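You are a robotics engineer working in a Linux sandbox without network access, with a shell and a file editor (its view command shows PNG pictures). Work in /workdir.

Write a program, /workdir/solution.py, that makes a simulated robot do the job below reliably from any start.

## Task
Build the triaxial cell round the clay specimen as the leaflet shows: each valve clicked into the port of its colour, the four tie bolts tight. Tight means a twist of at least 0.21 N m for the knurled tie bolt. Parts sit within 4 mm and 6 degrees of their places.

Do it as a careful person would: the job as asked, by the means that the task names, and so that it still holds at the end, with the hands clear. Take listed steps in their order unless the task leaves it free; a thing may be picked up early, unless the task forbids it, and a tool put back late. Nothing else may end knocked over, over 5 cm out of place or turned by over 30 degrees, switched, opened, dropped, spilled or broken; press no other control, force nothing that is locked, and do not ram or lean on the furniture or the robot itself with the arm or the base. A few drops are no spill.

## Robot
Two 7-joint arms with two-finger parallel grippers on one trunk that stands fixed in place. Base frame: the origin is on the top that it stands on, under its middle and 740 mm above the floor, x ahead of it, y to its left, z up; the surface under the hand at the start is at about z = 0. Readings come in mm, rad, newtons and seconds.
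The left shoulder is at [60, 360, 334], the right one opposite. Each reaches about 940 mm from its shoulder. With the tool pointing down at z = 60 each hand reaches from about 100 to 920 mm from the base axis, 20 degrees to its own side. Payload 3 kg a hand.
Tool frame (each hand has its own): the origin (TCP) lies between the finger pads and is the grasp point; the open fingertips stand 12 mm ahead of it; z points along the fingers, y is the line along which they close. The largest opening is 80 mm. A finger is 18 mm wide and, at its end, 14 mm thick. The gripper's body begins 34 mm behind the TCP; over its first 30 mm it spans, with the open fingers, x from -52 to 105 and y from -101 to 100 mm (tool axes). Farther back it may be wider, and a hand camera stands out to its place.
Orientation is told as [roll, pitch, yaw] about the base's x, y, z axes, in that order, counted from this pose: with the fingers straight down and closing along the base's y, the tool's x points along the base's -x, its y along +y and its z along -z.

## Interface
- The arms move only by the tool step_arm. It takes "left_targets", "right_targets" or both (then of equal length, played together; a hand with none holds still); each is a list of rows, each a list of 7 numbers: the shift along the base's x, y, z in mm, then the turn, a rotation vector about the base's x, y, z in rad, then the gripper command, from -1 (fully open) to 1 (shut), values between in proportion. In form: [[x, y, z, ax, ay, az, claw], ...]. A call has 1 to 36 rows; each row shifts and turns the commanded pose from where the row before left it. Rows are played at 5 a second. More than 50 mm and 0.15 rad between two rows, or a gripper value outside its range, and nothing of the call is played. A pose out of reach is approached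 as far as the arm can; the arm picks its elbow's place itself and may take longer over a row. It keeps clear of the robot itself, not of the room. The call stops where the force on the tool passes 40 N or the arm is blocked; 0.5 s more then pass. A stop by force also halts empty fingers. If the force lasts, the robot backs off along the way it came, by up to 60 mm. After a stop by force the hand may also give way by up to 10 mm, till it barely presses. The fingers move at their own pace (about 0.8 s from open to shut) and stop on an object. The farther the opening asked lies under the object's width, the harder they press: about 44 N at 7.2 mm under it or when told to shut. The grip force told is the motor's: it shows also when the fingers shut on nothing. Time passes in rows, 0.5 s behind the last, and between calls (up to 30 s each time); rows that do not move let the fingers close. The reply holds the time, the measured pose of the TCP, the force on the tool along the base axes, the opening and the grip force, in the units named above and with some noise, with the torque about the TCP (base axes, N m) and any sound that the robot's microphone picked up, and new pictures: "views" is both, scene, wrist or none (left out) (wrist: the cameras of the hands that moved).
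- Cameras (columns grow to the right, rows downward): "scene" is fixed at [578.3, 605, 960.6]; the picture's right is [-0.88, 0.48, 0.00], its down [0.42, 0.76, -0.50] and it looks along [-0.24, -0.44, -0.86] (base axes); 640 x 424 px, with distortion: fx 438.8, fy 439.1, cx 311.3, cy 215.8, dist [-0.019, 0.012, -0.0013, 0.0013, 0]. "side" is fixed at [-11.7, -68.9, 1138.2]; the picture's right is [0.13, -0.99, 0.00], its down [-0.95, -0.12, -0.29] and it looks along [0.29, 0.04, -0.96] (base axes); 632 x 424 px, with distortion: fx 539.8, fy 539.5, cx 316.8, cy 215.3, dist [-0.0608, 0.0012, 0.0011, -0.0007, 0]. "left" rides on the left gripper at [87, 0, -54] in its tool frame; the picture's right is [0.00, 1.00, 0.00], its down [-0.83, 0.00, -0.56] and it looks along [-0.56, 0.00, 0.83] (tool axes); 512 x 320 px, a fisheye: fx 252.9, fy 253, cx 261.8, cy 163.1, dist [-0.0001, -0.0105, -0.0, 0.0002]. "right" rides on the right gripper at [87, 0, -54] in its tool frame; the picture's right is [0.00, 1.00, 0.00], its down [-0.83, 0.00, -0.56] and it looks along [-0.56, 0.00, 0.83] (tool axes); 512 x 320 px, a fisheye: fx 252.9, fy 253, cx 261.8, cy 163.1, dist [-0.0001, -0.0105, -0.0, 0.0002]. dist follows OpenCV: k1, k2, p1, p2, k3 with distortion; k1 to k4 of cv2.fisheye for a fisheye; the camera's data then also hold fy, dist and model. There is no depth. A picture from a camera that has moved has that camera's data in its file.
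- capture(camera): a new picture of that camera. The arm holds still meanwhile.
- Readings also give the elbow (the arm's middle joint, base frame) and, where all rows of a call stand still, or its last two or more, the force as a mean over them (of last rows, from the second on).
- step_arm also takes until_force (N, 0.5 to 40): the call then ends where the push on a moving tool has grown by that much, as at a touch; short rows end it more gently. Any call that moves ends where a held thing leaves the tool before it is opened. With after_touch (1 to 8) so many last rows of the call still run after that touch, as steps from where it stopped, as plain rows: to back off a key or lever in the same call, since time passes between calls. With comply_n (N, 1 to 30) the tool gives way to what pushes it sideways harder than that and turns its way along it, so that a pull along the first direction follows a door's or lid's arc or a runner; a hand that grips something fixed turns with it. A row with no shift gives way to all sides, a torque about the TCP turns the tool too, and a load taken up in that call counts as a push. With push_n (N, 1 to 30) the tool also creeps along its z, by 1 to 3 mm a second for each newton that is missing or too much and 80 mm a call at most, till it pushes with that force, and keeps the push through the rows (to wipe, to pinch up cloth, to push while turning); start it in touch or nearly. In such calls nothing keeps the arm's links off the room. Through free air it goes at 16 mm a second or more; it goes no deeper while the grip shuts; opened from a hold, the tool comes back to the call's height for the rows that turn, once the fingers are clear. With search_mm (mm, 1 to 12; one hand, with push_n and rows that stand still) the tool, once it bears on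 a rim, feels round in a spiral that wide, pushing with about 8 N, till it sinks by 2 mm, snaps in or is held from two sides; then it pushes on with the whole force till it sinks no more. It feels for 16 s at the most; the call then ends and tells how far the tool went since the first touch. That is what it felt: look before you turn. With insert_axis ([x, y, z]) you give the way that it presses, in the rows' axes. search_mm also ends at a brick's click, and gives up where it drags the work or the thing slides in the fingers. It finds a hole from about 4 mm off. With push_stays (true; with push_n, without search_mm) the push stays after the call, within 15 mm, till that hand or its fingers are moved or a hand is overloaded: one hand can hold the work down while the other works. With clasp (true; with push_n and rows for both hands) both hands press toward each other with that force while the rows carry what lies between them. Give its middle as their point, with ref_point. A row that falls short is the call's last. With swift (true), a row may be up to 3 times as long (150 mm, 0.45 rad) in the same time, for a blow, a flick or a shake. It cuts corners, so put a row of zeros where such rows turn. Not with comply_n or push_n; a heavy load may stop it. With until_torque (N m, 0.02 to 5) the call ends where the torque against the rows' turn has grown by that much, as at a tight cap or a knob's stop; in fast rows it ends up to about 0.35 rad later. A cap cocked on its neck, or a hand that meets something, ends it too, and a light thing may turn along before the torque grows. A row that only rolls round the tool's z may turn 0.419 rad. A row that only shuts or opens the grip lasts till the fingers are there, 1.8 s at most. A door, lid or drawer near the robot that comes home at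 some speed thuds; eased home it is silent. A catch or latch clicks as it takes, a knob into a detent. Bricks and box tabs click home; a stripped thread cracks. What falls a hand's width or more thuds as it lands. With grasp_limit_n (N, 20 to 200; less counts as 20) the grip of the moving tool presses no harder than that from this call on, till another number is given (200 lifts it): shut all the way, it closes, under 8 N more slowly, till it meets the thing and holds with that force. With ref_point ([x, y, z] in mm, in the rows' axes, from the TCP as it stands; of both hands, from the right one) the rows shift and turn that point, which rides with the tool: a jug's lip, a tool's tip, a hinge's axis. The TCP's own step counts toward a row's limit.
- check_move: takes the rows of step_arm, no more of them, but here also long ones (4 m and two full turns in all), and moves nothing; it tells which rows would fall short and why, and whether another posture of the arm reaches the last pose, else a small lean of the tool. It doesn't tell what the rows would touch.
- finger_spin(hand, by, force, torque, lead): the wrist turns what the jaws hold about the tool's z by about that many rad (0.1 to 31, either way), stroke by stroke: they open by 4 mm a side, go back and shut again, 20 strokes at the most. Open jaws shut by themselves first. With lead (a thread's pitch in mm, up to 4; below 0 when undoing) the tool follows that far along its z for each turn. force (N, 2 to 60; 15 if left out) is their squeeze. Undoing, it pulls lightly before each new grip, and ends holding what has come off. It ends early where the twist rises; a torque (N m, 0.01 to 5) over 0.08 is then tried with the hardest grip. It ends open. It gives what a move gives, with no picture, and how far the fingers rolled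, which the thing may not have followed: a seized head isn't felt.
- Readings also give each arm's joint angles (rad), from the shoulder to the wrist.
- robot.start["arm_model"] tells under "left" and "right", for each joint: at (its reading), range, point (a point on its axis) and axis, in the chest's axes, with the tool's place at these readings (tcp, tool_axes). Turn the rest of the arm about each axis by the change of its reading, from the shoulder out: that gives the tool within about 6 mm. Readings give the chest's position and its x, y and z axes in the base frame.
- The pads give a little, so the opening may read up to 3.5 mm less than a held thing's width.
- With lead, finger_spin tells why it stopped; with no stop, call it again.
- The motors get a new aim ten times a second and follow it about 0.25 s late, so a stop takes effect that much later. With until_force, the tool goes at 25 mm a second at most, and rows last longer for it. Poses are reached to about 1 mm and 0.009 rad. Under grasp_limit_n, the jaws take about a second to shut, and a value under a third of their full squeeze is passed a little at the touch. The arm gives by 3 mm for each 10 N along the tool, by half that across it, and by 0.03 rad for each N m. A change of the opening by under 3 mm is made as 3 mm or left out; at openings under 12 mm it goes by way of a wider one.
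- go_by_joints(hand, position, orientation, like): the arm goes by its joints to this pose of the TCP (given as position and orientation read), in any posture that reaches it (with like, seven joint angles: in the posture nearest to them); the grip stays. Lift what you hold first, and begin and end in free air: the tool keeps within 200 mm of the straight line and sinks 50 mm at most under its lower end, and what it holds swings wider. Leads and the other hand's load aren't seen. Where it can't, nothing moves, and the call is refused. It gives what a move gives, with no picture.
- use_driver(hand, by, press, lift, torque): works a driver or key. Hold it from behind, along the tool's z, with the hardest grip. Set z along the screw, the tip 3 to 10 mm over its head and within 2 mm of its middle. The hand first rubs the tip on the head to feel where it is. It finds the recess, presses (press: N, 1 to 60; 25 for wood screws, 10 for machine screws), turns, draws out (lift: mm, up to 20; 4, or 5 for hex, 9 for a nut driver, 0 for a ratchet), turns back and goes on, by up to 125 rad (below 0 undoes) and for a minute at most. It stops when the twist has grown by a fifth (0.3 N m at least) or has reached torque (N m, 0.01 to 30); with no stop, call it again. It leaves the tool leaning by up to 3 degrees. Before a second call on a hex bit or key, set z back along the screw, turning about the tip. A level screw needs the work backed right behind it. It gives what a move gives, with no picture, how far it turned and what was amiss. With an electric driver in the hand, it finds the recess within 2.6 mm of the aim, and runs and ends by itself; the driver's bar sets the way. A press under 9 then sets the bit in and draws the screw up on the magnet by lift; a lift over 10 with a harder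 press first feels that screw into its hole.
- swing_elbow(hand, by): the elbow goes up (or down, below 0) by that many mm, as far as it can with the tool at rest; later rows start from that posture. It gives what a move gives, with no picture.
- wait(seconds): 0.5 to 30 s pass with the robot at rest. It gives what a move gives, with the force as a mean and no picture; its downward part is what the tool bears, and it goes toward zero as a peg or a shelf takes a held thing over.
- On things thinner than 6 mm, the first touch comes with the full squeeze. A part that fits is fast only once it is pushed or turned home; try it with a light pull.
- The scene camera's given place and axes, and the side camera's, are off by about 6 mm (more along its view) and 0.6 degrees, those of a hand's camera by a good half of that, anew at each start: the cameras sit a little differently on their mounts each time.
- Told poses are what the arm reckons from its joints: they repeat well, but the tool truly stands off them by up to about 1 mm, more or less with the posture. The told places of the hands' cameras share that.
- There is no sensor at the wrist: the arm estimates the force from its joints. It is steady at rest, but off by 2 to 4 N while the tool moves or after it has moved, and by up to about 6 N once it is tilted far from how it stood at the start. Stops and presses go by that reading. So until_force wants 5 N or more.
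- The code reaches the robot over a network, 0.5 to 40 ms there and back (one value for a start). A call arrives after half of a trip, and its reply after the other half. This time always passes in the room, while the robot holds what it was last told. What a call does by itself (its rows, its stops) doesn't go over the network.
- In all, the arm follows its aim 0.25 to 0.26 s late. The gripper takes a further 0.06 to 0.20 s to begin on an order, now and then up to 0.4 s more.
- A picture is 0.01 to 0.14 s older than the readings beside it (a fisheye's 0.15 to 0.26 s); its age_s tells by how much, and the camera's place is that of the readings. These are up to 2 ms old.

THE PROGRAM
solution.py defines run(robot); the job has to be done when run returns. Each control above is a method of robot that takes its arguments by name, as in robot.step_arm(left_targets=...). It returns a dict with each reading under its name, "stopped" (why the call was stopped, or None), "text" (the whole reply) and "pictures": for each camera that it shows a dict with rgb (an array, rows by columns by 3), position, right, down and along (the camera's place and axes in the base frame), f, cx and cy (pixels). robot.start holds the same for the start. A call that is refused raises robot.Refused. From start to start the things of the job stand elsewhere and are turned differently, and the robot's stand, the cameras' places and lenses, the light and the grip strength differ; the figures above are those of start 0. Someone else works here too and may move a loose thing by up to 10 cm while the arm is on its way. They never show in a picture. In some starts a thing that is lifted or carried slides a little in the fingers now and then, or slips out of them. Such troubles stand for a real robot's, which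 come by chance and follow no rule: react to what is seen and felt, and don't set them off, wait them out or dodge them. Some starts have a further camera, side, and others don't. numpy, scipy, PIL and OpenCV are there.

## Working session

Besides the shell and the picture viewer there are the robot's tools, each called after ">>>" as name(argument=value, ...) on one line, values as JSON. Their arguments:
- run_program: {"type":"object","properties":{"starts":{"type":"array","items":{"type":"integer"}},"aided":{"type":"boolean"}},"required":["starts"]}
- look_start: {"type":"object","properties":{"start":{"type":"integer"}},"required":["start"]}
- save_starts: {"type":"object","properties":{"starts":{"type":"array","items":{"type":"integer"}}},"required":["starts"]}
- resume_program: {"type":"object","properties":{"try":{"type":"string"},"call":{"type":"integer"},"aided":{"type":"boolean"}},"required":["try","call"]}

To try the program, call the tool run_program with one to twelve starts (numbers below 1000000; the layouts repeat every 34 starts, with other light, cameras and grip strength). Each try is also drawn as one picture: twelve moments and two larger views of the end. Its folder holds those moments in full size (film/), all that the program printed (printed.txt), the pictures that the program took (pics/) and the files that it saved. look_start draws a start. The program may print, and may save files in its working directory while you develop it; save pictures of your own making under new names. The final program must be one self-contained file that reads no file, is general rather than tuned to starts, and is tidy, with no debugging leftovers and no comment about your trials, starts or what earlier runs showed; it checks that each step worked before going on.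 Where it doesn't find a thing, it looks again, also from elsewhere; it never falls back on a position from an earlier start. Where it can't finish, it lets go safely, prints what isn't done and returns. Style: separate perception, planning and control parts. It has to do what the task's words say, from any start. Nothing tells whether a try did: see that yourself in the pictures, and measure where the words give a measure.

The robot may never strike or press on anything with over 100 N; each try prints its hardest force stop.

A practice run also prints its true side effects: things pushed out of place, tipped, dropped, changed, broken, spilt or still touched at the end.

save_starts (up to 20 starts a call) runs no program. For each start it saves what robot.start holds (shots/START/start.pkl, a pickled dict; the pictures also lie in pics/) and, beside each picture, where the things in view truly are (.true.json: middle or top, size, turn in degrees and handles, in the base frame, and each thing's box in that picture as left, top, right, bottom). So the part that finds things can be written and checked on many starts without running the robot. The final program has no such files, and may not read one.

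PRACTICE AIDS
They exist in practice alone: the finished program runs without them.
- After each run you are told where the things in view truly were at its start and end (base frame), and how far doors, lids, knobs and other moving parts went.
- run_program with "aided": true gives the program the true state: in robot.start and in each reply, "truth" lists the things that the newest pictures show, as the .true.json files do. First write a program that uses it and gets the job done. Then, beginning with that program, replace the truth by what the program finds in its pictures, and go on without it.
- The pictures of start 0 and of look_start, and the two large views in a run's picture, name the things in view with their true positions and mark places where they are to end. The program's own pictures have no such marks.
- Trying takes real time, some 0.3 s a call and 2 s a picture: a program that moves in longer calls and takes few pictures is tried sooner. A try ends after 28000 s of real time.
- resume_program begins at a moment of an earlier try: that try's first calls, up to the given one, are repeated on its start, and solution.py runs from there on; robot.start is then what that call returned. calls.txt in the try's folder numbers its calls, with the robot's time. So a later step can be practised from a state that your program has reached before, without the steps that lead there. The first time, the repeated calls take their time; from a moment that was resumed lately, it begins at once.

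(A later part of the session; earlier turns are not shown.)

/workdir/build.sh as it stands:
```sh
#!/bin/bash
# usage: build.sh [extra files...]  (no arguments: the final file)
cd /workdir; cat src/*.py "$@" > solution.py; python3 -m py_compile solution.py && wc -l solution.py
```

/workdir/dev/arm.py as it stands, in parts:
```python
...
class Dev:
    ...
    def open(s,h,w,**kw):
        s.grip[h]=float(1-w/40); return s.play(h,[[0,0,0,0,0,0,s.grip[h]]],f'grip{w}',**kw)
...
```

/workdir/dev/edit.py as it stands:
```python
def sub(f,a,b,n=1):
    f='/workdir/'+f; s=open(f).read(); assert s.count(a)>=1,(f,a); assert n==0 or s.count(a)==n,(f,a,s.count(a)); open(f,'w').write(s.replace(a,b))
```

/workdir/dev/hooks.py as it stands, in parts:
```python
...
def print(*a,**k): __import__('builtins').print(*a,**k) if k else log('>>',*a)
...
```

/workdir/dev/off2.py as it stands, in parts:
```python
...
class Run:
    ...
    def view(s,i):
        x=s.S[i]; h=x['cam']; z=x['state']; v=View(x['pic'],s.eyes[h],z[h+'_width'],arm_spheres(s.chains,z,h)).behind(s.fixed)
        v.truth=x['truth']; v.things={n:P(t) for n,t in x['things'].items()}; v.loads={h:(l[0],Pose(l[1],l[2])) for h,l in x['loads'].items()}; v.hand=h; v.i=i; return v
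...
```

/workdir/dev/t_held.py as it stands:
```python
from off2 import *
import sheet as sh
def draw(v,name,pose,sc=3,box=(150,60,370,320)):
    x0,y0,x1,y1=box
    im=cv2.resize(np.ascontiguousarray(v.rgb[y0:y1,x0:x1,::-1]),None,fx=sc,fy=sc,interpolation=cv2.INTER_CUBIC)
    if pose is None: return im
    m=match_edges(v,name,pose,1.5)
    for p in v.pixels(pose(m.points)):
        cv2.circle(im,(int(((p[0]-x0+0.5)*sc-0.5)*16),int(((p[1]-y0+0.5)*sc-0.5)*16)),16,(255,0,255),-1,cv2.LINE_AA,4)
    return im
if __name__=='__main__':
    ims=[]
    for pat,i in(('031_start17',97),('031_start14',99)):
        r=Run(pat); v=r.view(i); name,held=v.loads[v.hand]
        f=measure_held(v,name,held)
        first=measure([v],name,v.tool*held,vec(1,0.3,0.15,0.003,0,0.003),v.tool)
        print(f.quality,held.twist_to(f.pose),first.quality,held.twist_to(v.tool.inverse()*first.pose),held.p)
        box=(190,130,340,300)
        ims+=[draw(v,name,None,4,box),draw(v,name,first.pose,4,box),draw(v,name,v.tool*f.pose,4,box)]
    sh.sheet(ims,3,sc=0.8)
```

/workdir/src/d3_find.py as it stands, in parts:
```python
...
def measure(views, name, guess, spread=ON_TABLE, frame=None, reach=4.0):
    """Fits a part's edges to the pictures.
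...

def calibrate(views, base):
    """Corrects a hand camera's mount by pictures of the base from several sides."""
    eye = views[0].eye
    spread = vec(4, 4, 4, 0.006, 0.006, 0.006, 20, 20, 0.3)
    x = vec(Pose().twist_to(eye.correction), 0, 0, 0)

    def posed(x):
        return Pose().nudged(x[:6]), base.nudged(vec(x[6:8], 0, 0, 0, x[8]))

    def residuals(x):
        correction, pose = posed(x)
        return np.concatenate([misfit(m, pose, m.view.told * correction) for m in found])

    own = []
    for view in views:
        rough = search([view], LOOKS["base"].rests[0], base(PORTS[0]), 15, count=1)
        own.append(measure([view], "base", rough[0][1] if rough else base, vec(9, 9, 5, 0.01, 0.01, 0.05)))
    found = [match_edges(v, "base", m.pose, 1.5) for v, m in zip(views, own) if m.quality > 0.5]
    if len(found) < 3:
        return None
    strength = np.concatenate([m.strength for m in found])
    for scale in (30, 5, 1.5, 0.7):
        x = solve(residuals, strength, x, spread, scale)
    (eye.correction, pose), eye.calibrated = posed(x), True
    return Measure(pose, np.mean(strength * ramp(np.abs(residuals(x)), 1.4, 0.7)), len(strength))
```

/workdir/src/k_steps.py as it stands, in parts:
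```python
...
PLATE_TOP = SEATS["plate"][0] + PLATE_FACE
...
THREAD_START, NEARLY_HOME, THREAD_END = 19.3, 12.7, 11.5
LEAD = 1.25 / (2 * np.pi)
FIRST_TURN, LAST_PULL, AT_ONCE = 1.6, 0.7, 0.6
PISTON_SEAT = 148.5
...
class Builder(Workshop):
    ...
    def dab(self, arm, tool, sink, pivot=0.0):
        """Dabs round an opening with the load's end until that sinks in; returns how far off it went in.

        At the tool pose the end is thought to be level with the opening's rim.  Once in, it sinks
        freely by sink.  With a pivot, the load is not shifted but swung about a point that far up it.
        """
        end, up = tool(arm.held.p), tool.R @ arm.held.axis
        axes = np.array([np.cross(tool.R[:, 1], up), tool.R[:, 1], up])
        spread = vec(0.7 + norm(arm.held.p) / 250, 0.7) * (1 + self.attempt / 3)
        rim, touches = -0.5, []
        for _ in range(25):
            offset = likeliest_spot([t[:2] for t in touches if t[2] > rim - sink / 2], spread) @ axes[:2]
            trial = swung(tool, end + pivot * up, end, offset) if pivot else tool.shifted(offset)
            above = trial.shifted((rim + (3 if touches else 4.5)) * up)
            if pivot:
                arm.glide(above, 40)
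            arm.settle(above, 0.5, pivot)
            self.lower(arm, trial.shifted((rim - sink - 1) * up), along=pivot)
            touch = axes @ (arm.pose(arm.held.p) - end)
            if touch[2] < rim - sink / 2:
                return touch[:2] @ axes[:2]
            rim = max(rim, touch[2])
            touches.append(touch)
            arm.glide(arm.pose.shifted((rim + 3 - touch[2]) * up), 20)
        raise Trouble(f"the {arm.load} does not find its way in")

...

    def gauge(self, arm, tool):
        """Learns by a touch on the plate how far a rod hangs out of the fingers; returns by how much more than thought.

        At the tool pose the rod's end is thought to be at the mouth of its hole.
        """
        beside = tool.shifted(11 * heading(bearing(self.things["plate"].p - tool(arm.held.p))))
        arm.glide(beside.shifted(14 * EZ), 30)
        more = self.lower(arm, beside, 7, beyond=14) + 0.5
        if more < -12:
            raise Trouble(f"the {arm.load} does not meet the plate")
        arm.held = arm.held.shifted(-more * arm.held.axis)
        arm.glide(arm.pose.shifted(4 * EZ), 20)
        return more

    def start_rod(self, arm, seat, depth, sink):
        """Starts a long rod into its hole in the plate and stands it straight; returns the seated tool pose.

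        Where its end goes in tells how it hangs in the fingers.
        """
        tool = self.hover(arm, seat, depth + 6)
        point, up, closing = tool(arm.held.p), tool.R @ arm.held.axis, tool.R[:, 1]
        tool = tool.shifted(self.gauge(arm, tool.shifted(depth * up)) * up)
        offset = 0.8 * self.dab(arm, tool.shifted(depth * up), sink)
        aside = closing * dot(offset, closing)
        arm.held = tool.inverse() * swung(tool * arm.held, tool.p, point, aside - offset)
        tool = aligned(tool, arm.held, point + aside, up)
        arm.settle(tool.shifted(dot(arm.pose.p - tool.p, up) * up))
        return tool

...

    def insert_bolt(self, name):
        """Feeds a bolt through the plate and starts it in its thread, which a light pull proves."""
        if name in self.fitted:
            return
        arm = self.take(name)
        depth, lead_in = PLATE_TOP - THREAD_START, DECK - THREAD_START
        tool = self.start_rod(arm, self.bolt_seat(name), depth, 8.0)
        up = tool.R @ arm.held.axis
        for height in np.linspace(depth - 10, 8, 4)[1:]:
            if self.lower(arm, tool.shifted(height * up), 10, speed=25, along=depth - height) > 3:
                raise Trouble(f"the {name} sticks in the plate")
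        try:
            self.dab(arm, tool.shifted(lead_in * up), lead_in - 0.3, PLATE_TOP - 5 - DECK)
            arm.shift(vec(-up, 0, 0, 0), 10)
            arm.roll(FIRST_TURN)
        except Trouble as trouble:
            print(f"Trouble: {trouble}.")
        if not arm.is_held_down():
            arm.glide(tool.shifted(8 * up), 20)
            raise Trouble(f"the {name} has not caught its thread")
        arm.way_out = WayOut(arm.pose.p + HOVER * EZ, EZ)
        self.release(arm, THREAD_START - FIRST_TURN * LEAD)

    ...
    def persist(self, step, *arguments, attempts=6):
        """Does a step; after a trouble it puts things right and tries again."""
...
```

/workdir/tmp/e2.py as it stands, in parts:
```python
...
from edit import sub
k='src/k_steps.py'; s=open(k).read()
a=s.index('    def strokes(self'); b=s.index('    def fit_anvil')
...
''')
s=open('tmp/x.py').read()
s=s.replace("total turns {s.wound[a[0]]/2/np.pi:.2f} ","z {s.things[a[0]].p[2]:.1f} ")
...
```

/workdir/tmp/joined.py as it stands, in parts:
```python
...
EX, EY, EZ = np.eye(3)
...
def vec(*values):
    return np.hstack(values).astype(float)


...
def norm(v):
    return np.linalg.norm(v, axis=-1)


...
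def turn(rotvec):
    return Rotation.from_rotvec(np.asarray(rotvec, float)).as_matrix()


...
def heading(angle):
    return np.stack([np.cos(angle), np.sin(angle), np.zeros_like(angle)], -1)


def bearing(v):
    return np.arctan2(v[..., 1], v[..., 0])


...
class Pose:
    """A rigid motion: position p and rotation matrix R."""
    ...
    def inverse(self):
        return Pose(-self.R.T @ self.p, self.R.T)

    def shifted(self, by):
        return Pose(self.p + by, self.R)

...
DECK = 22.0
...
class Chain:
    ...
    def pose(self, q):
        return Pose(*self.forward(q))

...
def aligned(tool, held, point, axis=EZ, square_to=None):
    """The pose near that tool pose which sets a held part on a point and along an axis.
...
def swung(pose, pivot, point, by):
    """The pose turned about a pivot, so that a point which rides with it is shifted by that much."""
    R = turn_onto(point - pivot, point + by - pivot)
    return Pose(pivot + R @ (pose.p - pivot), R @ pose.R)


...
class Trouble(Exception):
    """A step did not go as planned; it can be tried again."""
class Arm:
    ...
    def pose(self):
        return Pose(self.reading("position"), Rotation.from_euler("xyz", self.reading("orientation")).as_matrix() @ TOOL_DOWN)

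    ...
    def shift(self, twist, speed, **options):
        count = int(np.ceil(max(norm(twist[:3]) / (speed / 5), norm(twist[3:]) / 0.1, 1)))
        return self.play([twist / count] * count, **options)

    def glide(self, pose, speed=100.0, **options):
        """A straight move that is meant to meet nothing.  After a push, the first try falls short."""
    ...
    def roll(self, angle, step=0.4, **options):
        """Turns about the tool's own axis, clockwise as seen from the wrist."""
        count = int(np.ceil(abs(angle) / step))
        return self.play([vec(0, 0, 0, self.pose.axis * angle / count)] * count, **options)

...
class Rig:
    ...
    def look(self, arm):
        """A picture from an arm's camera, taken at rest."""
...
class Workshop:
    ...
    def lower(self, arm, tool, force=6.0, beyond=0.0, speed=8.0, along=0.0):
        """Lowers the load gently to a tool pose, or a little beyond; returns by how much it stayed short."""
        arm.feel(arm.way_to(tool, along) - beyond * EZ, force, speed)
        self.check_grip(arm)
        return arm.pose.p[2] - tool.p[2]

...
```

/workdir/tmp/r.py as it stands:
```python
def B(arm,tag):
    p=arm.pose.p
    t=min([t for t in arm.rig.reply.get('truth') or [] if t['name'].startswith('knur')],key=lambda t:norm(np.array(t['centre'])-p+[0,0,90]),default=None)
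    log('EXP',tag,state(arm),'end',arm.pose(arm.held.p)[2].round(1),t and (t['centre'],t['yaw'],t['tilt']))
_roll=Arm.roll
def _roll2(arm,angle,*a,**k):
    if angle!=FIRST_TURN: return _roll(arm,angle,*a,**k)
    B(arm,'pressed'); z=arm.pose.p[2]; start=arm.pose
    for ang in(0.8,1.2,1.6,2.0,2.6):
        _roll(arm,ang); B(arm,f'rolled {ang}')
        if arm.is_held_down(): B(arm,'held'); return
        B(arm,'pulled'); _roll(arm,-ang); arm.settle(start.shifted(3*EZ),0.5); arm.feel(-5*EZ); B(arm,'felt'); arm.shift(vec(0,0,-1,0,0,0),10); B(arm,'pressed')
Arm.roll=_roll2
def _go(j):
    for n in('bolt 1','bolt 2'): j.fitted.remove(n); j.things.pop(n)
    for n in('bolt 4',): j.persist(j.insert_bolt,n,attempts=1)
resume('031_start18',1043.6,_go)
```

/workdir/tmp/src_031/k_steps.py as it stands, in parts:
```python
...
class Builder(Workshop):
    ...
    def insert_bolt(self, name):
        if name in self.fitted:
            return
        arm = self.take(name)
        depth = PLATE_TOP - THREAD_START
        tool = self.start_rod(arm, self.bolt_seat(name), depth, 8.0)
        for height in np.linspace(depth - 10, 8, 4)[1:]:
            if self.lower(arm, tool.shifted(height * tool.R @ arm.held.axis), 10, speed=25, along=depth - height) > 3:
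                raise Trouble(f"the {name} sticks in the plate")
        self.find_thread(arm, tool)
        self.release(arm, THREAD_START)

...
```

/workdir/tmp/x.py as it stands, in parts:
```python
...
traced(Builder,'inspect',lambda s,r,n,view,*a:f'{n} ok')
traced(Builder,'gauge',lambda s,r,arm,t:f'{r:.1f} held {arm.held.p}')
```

```bash
cd /workdir && grep -E "==|>>|gauge|dab|EXP|Error|stopped|heard|lower" runs/034_start18/log.txt | cut -c1-190 | head -50
```

```text
[1036.4] == insert_bolt bolt 4
[1071.8]    lower short -0.2 end off [ 0.1 -0.6 -0.2] end [422.  214.7 178.8]
[1072.5]    gauge 0.3 held [ -0.6    1.47 184.51]
[1075.1]    lower short 9.0 end off [0.6 0.3 9. ] end [429.9 223.7 178.5]
[1079.6]    lower short 9.2 end off [0.7 0.5 9.2] end [429.  224.2 178.7]
[1083.8]    lower short 8.7 end off [0.9 0.7 8.7] end [429.  223.8 178.4]
[1087.5]    lower short 9.1 end off [-0.   0.2  9.1] end [430.6 222.9 178.8]
[1092.5]    lower short -0.1 end off [ 0.2 -0.2 -0.1] end [427.8 223.5 169.7]
[1092.5]    dab in at [-1.57  0.18  0.  ]
[1095.0]    lower short -0.4 end off [ 0.7 -0.6 -0.3] end [430.  222.1 121.4]
[1097.5]    lower short -0.3 end off [ 0.7 -1.3 -0.3] end [430.  220.8  74.2]
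[1100.0]    lower short -0.1 end off [ 1.3 -0.8 -0.1] end [430.4 220.9  27.2]
[1102.6]    lower short 2.2 end off [ 0.5 -0.   2.2] end [429.7 221.5  20.3]
[1102.6]    dab in at [ 0.53 -0.01 -0.  ]
[1103.3] EXP pressed L p=[428.8, 223.6, 204.9] F=[0.8, 0.5, -0.8] Tz=-0.08 w=27.4 g=43.0 end 20.4 ([428.0, 222.0, 118.0], -26.0, 1)
[1104.4] EXP rolled 0.8 L p=[429.4, 223.5, 204.9] F=[2.1, 0.6, 1.2] Tz=0.0 w=27.4 g=42.5 end 20.4 ([429.0, 222.0, 118.0], -72.0, 1)
[1106.2] EXP pulled L p=[428.5, 223.9, 214.7] F=[0.1, 0.3, -3.1] Tz=-0.13 w=27.4 g=43.3 end 30.2 ([428.0, 223.0, 127.0], -72.0, 1)
[1110.8] EXP felt L p=[429.4, 222.5, 204.8] F=[0.0, -0.1, 0.0] Tz=0.08 w=27.4 g=42.5 end 20.3 ([429.0, 222.0, 118.0], -26.0, 1)
[1111.5] EXP pressed L p=[429.4, 222.5, 204.8] F=[0.1, -0.3, -0.1] Tz=0.08 w=27.4 g=42.8 end 20.3 ([429.0, 222.0, 118.0], -26.0, 1)
[1112.6] EXP rolled 1.2 L p=[428.9, 222.8, 204.7] F=[1.6, 0.9, 0.5] Tz=-0.31 w=27.4 g=42.9 end 20.2 ([429.0, 222.0, 118.0], -96.0, 1)
[1114.3] EXP pulled L p=[429.1, 222.8, 214.1] F=[0.2, 0.2, -4.0] Tz=-0.15 w=27.4 g=43.1 end 29.6 ([428.0, 222.0, 127.0], -95.0, 1)
[1118.0] EXP felt L p=[430.2, 224.6, 202.6] F=[0.9, 0.2, -2.1] Tz=-0.06 w=27.6 g=43.1 end 18.1 ([428.0, 223.0, 117.0], -24.0, 1)
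[1118.7] EXP pressed L p=[430.2, 224.6, 202.7] F=[-0.1, -0.4, -1.3] Tz=-0.16 w=27.2 g=42.8 end 18.2 ([429.0, 223.0, 118.0], -31.0, 1)
[1120.0] EXP rolled 1.6 L p=[430.7, 224.7, 202.7] F=[-0.3, 0.8, 2.4] Tz=-0.29 w=27.2 g=43.1 end 18.3 ([430.0, 223.0, 118.0], -122.0, 2)
[1121.7] EXP pulled L p=[430.1, 224.7, 212.1] F=[-0.9, -1.0, -2.5] Tz=-0.17 w=27.2 g=43.1 end 27.7 ([429.0, 223.0, 127.0], -122.0, 2)
[1125.0] EXP felt L p=[429.4, 224.5, 202.6] F=[0.3, 0.2, -1.2] Tz=-0.05 w=27.2 g=42.5 end 18.1 ([428.0, 223.0, 118.0], -30.0, 1)
[1125.7] EXP pressed L p=[429.6, 224.5, 202.6] F=[0.1, 0.3, 2.0] Tz=-0.05 w=27.2 g=43.4 end 18.1 ([429.0, 223.0, 118.0], -30.0, 1)
[1127.2] EXP rolled 2.0 L p=[429.4, 224.4, 202.6] F=[2.6, -0.9, 0.6] Tz=-0.01 w=27.2 g=42.3 end 18.2 ([429.0, 223.0, 118.0], -145.0, 1)
[1128.9] EXP pulled L p=[429.6, 224.4, 211.9] F=[0.7, 0.0, -3.7] Tz=-0.09 w=27.2 g=42.6 end 27.5 ([429.0, 223.0, 127.0], -145.0, 2)
[1134.0] EXP felt L p=[429.4, 224.1, 202.6] F=[-0.2, 0.3, -2.0] Tz=-0.01 w=27.0 g=42.9 end 18.1 ([428.0, 223.0, 118.0], -30.0, 1)
[1134.7] EXP pressed L p=[429.4, 224.1, 202.6] F=[-0.4, 0.4, -0.9] Tz=-0.01 w=27.0 g=42.9 end 18.1 ([428.0, 223.0, 118.0], -30.0, 1)
[1136.7] EXP rolled 2.6 L p=[429.5, 224.2, 202.6] F=[2.3, 0.7, 1.4] Tz=-0.13 w=27.0 g=43.4 end 18.2 ([430.0, 223.0, 118.0], -179.0, 1)
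[1138.5] EXP pulled L p=[429.1, 224.3, 212.2] F=[0.0, 0.0, -3.8] Tz=-0.08 w=27.0 g=43.1 end 27.8 ([429.0, 223.0, 127.0], -179.0, 2)
[1143.7] EXP felt L p=[429.0, 223.4, 203.1] F=[-0.3, 0.1, -2.8] Tz=-0.07 w=27.0 g=42.8 end 18.6 ([428.0, 223.0, 118.0], -30.0, 1)
[1144.4] EXP pressed L p=[429.1, 223.7, 201.8] F=[8.6, 0.6, -7.0] Tz=-0.04 w=27.2 g=43.3 end 17.3 ([428.0, 223.0, 117.0], -30.0, 1)
[1146.9] >> Trouble: the bolt 4 has not caught its thread.
```

```bash
cd /workdir && cat > tmp/e.py <<'EOF'
import sys; sys.path.insert(0,'/workdir/dev')
from edit import sub
s=open('/workdir/src/k_steps.py').read()
a=s.index('    def gauge('); b=s.index('    def start_rod(')
s=s[:a]+'''    def gauge(self, arm, tool, doubt, along=0.0):
        """Learns by a touch how far a rod hangs out of the fingers; returns by how much more than was thought.

        At the tool pose its end is thought, to within doubt, to rest on a face.
        """
        arm.glide(tool.shifted(doubt * EZ), 30)
        more = self.lower(arm, tool, 7, beyond=doubt, along=along) + 0.5
        if more < 2 - doubt:
            raise Trouble(f"the {arm.load} meets nothing beside its hole")
        arm.held = arm.held.shifted(-more * arm.held.axis)
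        arm.glide(arm.pose.shifted(4 * EZ), 20)
        return more

'''+s[b:]
open('/workdir/src/k_steps.py','w').write(s)
sub('src/k_steps.py','''        tool = tool.shifted(self.gauge(arm, tool.shifted(depth * up)) * up)
''','''        inward = heading(bearing(self.things["plate"].p - point))
        tool = tool.shifted(self.gauge(arm, tool.shifted(depth * up + 11 * inward), 14) * up)
''')
sub('src/k_steps.py','''        try:
            self.dab(arm, tool.shifted(lead_in * up), lead_in - 0.3, PLATE_TOP - 5 - DECK)
            arm.shift(vec(-up, 0, 0, 0), 10)
            arm.roll(FIRST_TURN)
''','''        try:
            self.catch_thread(arm, tool.shifted((DECK - THREAD_START) * up))
''')
sub('src/k_steps.py','''        depth, lead_in = PLATE_TOP - THREAD_START, DECK - THREAD_START
''','''        depth = PLATE_TOP - THREAD_START
''')
sub('src/k_steps.py','''    def insert_bolt(self, name):
''','''    def catch_thread(self, arm, tool):
        """Feels for the base's hole with a bolt that runs through the plate, and gives it a first turn.

        At the tool pose its end is thought to be at the hole's mouth.
        """
        end, up, pivot = tool(arm.held.p), tool.R @ arm.held.axis, PLATE_TOP - 5 - DECK
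        beside = swung(tool, end + pivot * up, end, 3.5 * tool.R[:, 1])
        tool = tool.shifted(self.gauge(arm, beside, 7, pivot) * up)
        self.dab(arm, tool, DECK - THREAD_START - 0.3, pivot)
        arm.shift(vec(-up, 0, 0, 0), 10)
        arm.roll(FIRST_TURN)

    def insert_bolt(self, name):
''')
sub('src/k_steps.py','np.linspace(depth - 10, 8, 4)[1:]','np.linspace(depth - 10, 10, 4)[1:]')
sub('src/k_steps.py','arm.glide(tool.shifted(8 * up), 20)','arm.glide(tool.shifted(10 * up), 20)')
sub('tmp/x.py','lambda s,r,arm,t:f','lambda s,r,arm,*a:f')
sub('tmp/r.py',"for n in('bolt 4',): j.persist(j.insert_bolt,n,attempts=1)","for n in('bolt 4','bolt 3'): j.persist(j.insert_bolt,n,attempts=4)")
EOF
python3 tmp/e.py; ./build.sh dev/hooks.py tmp/x.py tmp/r.py
```

```text
2710 solution.py
```

>>> resume_program(try="031_start18", call=744, aided=true)

```text
start 18: the program ran to its end; ended at 1287 s after 208 calls; force stops 0; side effects: none; picture: runs/035_start18/film.png
truly, at the start (base frame, mm): cell base middle [363.0, 175.0, 22.0], turned -87.0 degrees; porous stone middle [232.0, 383.0, 20.0], turned -103.0 degrees; porous stone middle [216.0, 315.0, 20.0], turned -103.0 degrees; clay specimen middle [183.0, 97.0, 38.0], turned -27.0 degrees; specimen top cap middle [454.0, 396.0, 11.0], turned -48.0 degrees; seal ring middle [254.0, 475.0, 20.0], turned -103.0 degrees; clear chamber middle [498.0, 563.0, 70.0], turned -150.0 degrees; top plate middle [402.0, -70.0, 23.0], turned -170.0 degrees; loading piston middle [294.0, -231.0, 64.0], turned -80.0 degrees; piston anvil middle [340.0, 52.0, 11.0], turned 67.0 degrees; red valve middle [449.0, 31.0, 9.0], turned -74.0 degrees; blue valve middle [255.0, -307.0, 9.0], turned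 72.0 degrees; green valve middle [174.0, -184.0, 9.0], turned -154.0 degrees; yellow valve middle [156.0, 149.0, 9.0], turned -135.0 degrees; knurled tie bolt middle [343.0, -222.0, 102.0], turned -80.0 degrees; knurled tie bolt middle [393.0, -213.0, 102.0], turned -80.0 degrees
truly, at the end (base frame, mm): cell base middle [363.0, 176.0, 22.0], turned -87.0 degrees; porous stone middle [386.0, 178.0, 47.0], turned -12.0 degrees; clay specimen middle [386.0, 178.0, 88.0], turned -42.0 degrees; seal ring middle [386.0, 177.0, 25.0], turned -149.0 degrees; clear chamber middle [386.0, 177.0, 97.0], turned -168.0 degrees; top plate middle [386.0, 177.0, 184.0], turned -177.0 degrees; loading piston middle [294.0, -231.0, 64.0], turned -80.0 degrees; piston anvil middle [340.0, 52.0, 11.0], turned 67.0 degrees; red valve middle [292.0, 229.0, 35.0], turned 44.0 degrees; blue valve middle [294.0, 191.0, 35.0], turned 48.0 degrees; green valve middle [296.0, 153.0, 36.0], turned -104.0 degrees; yellow valve middle [298.0, 115.0, 35.0], turned -135.0 degrees; knurled tie bolt middle [429.0, 223.0, 115.0], turned -76.0 degrees; knurled tie bolt middle [345.0, 131.0, 114.0], turned 59.0 degrees; knurled tie bolt middle [459.0, 116.0, 25.0], turned 97.0 degrees; knurled tie bolt middle [585.0, 241.0, 76.0], turned -74.0 degrees
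```

```bash
cd /workdir && grep -E "==|>>|gauge|dab|EXP|Error|stopped|heard|lower|is_held" runs/035_start18/log.txt | cut -c1-170 | head -70
```

```text
[1036.4] == insert_bolt bolt 4
[1069.8]    lower short -0.2 end off [ 0.7 -0.2 -0.2] end [422.8 215.4 178.8]
[1070.5]    gauge 0.3 held [  0.26   2.24 183.8 ]
[1073.9]    lower short 9.1 end off [1.1 0.4 9.1] end [430.6 223.9 178.6]
[1078.4]    lower short 8.9 end off [ 0.1 -0.3  8.9] end [428.9 223.4 178.5]
[1083.4]    lower short -0.6 end off [-0.1 -0.4 -0.6] end [428.2 223.8 169. ]
[1083.4]    dab in at [-1.33  0.39 -0.  ]
[1085.9]    lower short 0.2 end off [ 0.8 -0.9  0.2] end [430.3 222.1 122.6]
[1088.4]    lower short -0.5 end off [-0.6 -0.7 -0.5] end [428.8 221.8  75.4]
[1090.9]    lower short -0.0 end off [ 0.6 -1.   0. ] end [430.  221.   29.3]
[1093.8]    lower short -0.6 end off [-0.5 -0.3 -0.6] end [429.8 225.   21.4]
[1094.5]    gauge -0.1 held [ -0.85   2.24 183.7 ]
[1099.1]    lower short 3.4 end off [0.5 1.3 3.4] end [429.9 223.2  21.5]
[1102.0]    lower short 3.4 end off [0.2 0.3 3.4] end [429.6 222.   21.5]
[1106.5]    lower short 3.4 end off [ 0.4 -0.5  3.4] end [428.4 221.7  21.5]
[1109.5]    lower short 3.4 end off [-0.6  0.4  3.4] end [430.1 221.7  21.5]
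[1112.6]    lower short 3.5 end off [ 1.  -0.3  3.5] end [432.4 221.   21.6]
[1117.9]    lower short 3.1 end off [ 1.4 -1.8  3.1] end [429.1 220.8  21.3]
[1123.2]    lower short 0.2 end off [-1.   1.4  0.2] end [426.8 224.   18.4]
[1123.2]    dab in at [-2.6   2.18 -0.04]
[1123.9] EXP pressed L p=[429.5, 222.5, 202.1] F=[-0.5, -2.0, -0.4] Tz=-0.29 w=27.0 g=42.7 end 18.4 ([429.0, 223.0, 115.0], -30.0, 0)
[1124.8] EXP rolled 0.8 L p=[428.9, 222.0, 201.9] F=[-4.1, -4.5, -0.3] Tz=0.01 w=27.0 g=43.0 end 18.2 ([429.0, 223.0, 115.0], -76.0, 0)
[1125.8]    is_held_down True
[1125.8] EXP held L p=[428.9, 222.0, 201.9] F=[-4.3, -3.3, 0.0] Tz=-0.09 w=27.0 g=42.9 end 18.2 ([429.0, 223.0, 115.0], -77.0, 0)
[1126.7]    is_held_down True
[1129.3] == insert_bolt bolt 3
[1135.1] >> Trouble: the bolt 3 is not where it was.
[1135.1] == recover
[1137.5] == seek bolt 3
[1159.5] >> Trouble: the right arm does not take the planned posture.
[1159.5] == recover
[1161.5] == seek bolt 3
[1174.3] == insert_bolt bolt 3
[1196.5] == hand_over
[1239.2]    lower short -6.0 end off [ 0.1 -0.1 -6. ] end [353.9 138.1 172.9]
[1239.9]    gauge -5.5 held [ -0.71   1.21 179.01]
[1243.2]    lower short -0.1 end off [-0.3  0.1 -0.1] end [346.4 129.8 169.4]
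[1243.2]    dab in at [-0.25  0.1   0.  ]
[1245.7]    lower short 0.3 end off [ 0.5 -0.6  0.3] end [346.9 128.9 122.7]
[1248.2]    lower short 0.0 end off [ 0.9 -0.5  0. ] end [347.2 128.6  75.9]
[1250.7]    lower short -0.2 end off [ 1.1  0.4 -0.2] end [347.2 129.1  29.1]
[1253.5]    lower short -0.2 end off [-0.1  0.8 -0.2] end [346.9 126.   21.9]
[1254.2]    gauge 0.3 held [ -0.53   1.21 179.32]
[1257.1]    lower short 3.2 end off [ 0.2 -0.9  3.2] end [346.2 127.7  21.3]
[1261.6]    lower short 3.0 end off [-0.3 -0.2  3. ] end [346.3 128.9  21.1]
[1264.3]    lower short 1.3 end off [0.3 0.7 1.3] end [344.7 128.8  19.4]
[1264.3]    dab in at [-1.38  0.17  0.01]
[1265.0] EXP pressed R p=[346.5, 130.8, 197.8] F=[1.5, 2.3, 0.7] Tz=0.03 w=27.2 g=42.9 end 18.5 ([344.0, 130.0, 115.0], 149.0, 1)
[1266.0] EXP rolled 0.8 R p=[346.1, 130.4, 197.0] F=[-0.8, 0.5, -0.4] Tz=-0.02 w=27.2 g=42.8 end 17.7 ([343.0, 131.0, 114.0], 104.0, 2)
[1267.7]    is_held_down False
[1267.7] EXP pulled R p=[346.0, 130.3, 207.4] F=[-1.8, 1.5, -1.5] Tz=-0.1 w=27.2 g=43.0 end 28.1 ([343.0, 131.0, 125.0], 103.0, 2)
[1272.3] EXP felt R p=[347.2, 131.5, 197.5] F=[-0.6, 0.1, 0.0] Tz=0.0 w=27.2 g=42.7 end 18.2 ([344.0, 130.0, 115.0], 149.0, 1)
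[1273.0] EXP pressed R p=[347.2, 131.5, 197.5] F=[-0.9, 0.1, -0.1] Tz=0.0 w=27.2 g=42.7 end 18.2 ([344.0, 130.0, 115.0], 149.0, 1)
[1274.1] EXP rolled 1.2 R p=[346.1, 131.0, 196.5] F=[-1.9, 1.5, -1.1] Tz=-0.01 w=27.2 g=42.9 end 17.2 ([344.0, 132.0, 114.0], 81.0, 2)
[1275.8]    is_held_down False
[1275.8] EXP pulled R p=[346.6, 131.2, 207.4] F=[-2.3, -0.8, -0.8] Tz=0.03 w=27.2 g=43.2 end 28.1 ([344.0, 132.0, 125.0], 81.0, 2)
[1280.5] EXP felt R p=[349.5, 130.8, 197.9] F=[1.8, 1.7, -1.4] Tz=0.09 w=27.0 g=43.1 end 18.6 ([345.0, 130.0, 115.0], 150.0, 0)
[1281.2] EXP pressed R p=[349.5, 130.8, 197.9] F=[1.6, 1.0, 0.7] Tz=0.08 w=27.0 g=42.8 end 18.6 ([345.0, 130.0, 115.0], 150.0, 0)
[1282.7] EXP rolled 1.6 R p=[346.3, 126.1, 197.3] F=[-11.3, -20.6, 5.2] Tz=0.04 w=27.0 g=43.3 end 18.0 ([345.0, 130.0, 114.0], 59.0, 0)
[1283.8]    is_held_down True
[1283.8] EXP held R p=[346.3, 126.2, 197.3] F=[-1.4, 1.0, -1.5] Tz=-0.04 w=27.0 g=43.1 end 18.0 ([345.0, 131.0, 114.0], 59.0, 0)
[1285.0]    is_held_down True
```

```bash
cd /workdir && cat > tmp/e.py <<'EOF'
import sys; sys.path.insert(0,'/workdir/dev')
from edit import sub
sub('src/d3_find.py','''def calibrate(views, base):''','''def measure_hanging(view, name, held):
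    """A hanging rod's pose in the hand.  Where it sits across the pads shows once its height is known."""
    tool, spread = view.tool, vec(1, 0.3, 0.1, 0.003, 0.003, 0.003)
    fits = [measure([view], name, tool * held.shifted(x * EX), spread, tool) for x in (0, -2, 2, -4, 4, -6, 6)]
    return tool.inverse() * max(fits, key=lambda fit: fit.quality).pose


def calibrate(views, base):''')
sub('src/k_steps.py','''        tool = tool.shifted(self.gauge(arm, tool.shifted(depth * up + 11 * inward), 14) * up)
''','''        self.gauge(arm, tool.shifted(depth * up + 11 * inward), 14)
        if self.attempt:
            arm.held = measure_hanging(self.rig.look(arm), arm.load, arm.held)
        tool = aligned(tool, arm.held, point, up)
''')
sub('src/k_steps.py','''        arm.roll(FIRST_TURN)
''','''        off_centre = arm.held(arm.grip.height * EZ)[0] * arm.pose.R[:, 0]
        arm.roll(FIRST_TURN, 0.14, ref_point=off_centre.tolist())
''')
sub('src/k_steps.py','FIRST_TURN, LAST_PULL, AT_ONCE = 1.6,','FIRST_TURN, LAST_PULL, AT_ONCE = 1.2,')
sub('src/k_steps.py','spread = vec(0.7 + norm(arm.held.p) / 250, 0.7)','spread = vec(0.7 + norm(arm.held.p) / 250, 1.2 if pivot else 0.7)')
EOF
python3 tmp/e.py; ./build.sh; cd dev; cat > t_h2.py <<'EOF'
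from t_held import *
r=Run('035_start18')
for i,x in enumerate(r.S):
    if x['tag']=='aim':
        v=r.view(i); name,held=v.loads[v.hand]
        held=Pose(vec(held.p[:2],179.0 if name=='bolt 3' else 183.8),held.R); f=measure_hanging(v,name,held)
        print(i,name,held(184*EZ),f(184*EZ))
EOF
python3 t_h2.py
```

```text
2551 solution.py
1 bolt 4 [ 0.26  0.   -0.2 ] [-1.88  0.31 -0.2 ]
2 bolt 4 [ 0.27  0.44 -0.19] [-1.94  0.21 -0.16]
12 bolt 3 [-0.01  0.   -5.  ] [-6.03  0.2  -5.04]
13 bolt 3 [-0.02  0.3  -5.  ] [-5.98  0.18 -5.04]
```

```bash
cd /workdir/dev; cat > t_h3.py <<'EOF'
from t_held import *
for k in(9,15,16,19,20):
    r=Run(f'031_start{k}'); out=[]; seen=set()
    for i,x in enumerate(r.S):
        if x['tag']=='aim' and x['loads'][x['cam']][0].startswith(('bolt','piston')) and x['loads'][x['cam']][0] not in seen:
            v=r.view(i); name,held=v.loads[v.hand]; seen.add(name); h=184 if name!='piston' else 106
            f=measure_hanging(v,name,held); out.append(f"{v.hand[0]}{name[0]} {f(h*EZ)[0]:.1f},{f(h*EZ)[1]:.1f}")
    print(k,' | '.join(out))
EOF
python3 t_h3.py
```

```text
9 rb -4.1,-0.1 | rb -0.4,-0.2 | rb -2.0,0.1 | rb -0.2,-0.1 | lp -1.2,0.0
15 lb 0.1,-0.2 | lb 1.3,-0.2 | rb -2.9,0.2 | rb -0.9,0.1 | lp -1.8,-0.1
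16 rb 0.9,0.1 | lb 0.6,0.1 | rb -0.9,0.1 | rb -0.2,0.0 | lp -0.1,0.1
19 lb 2.2,0.1 | rb 1.7,-0.0 | rb -0.8,0.0 | rb 0.8,0.2 | lp -0.8,0.1
20 rb 1.2,0.0 | rb -5.6,0.0 | rb 2.8,-0.1 | rb -0.7,-0.1 | rp 0.4,-0.1
```

```bash
cd /workdir && ./build.sh dev/hooks.py tmp/x.py && cp -r src tmp/src_036
```

```text
2704 solution.py
```

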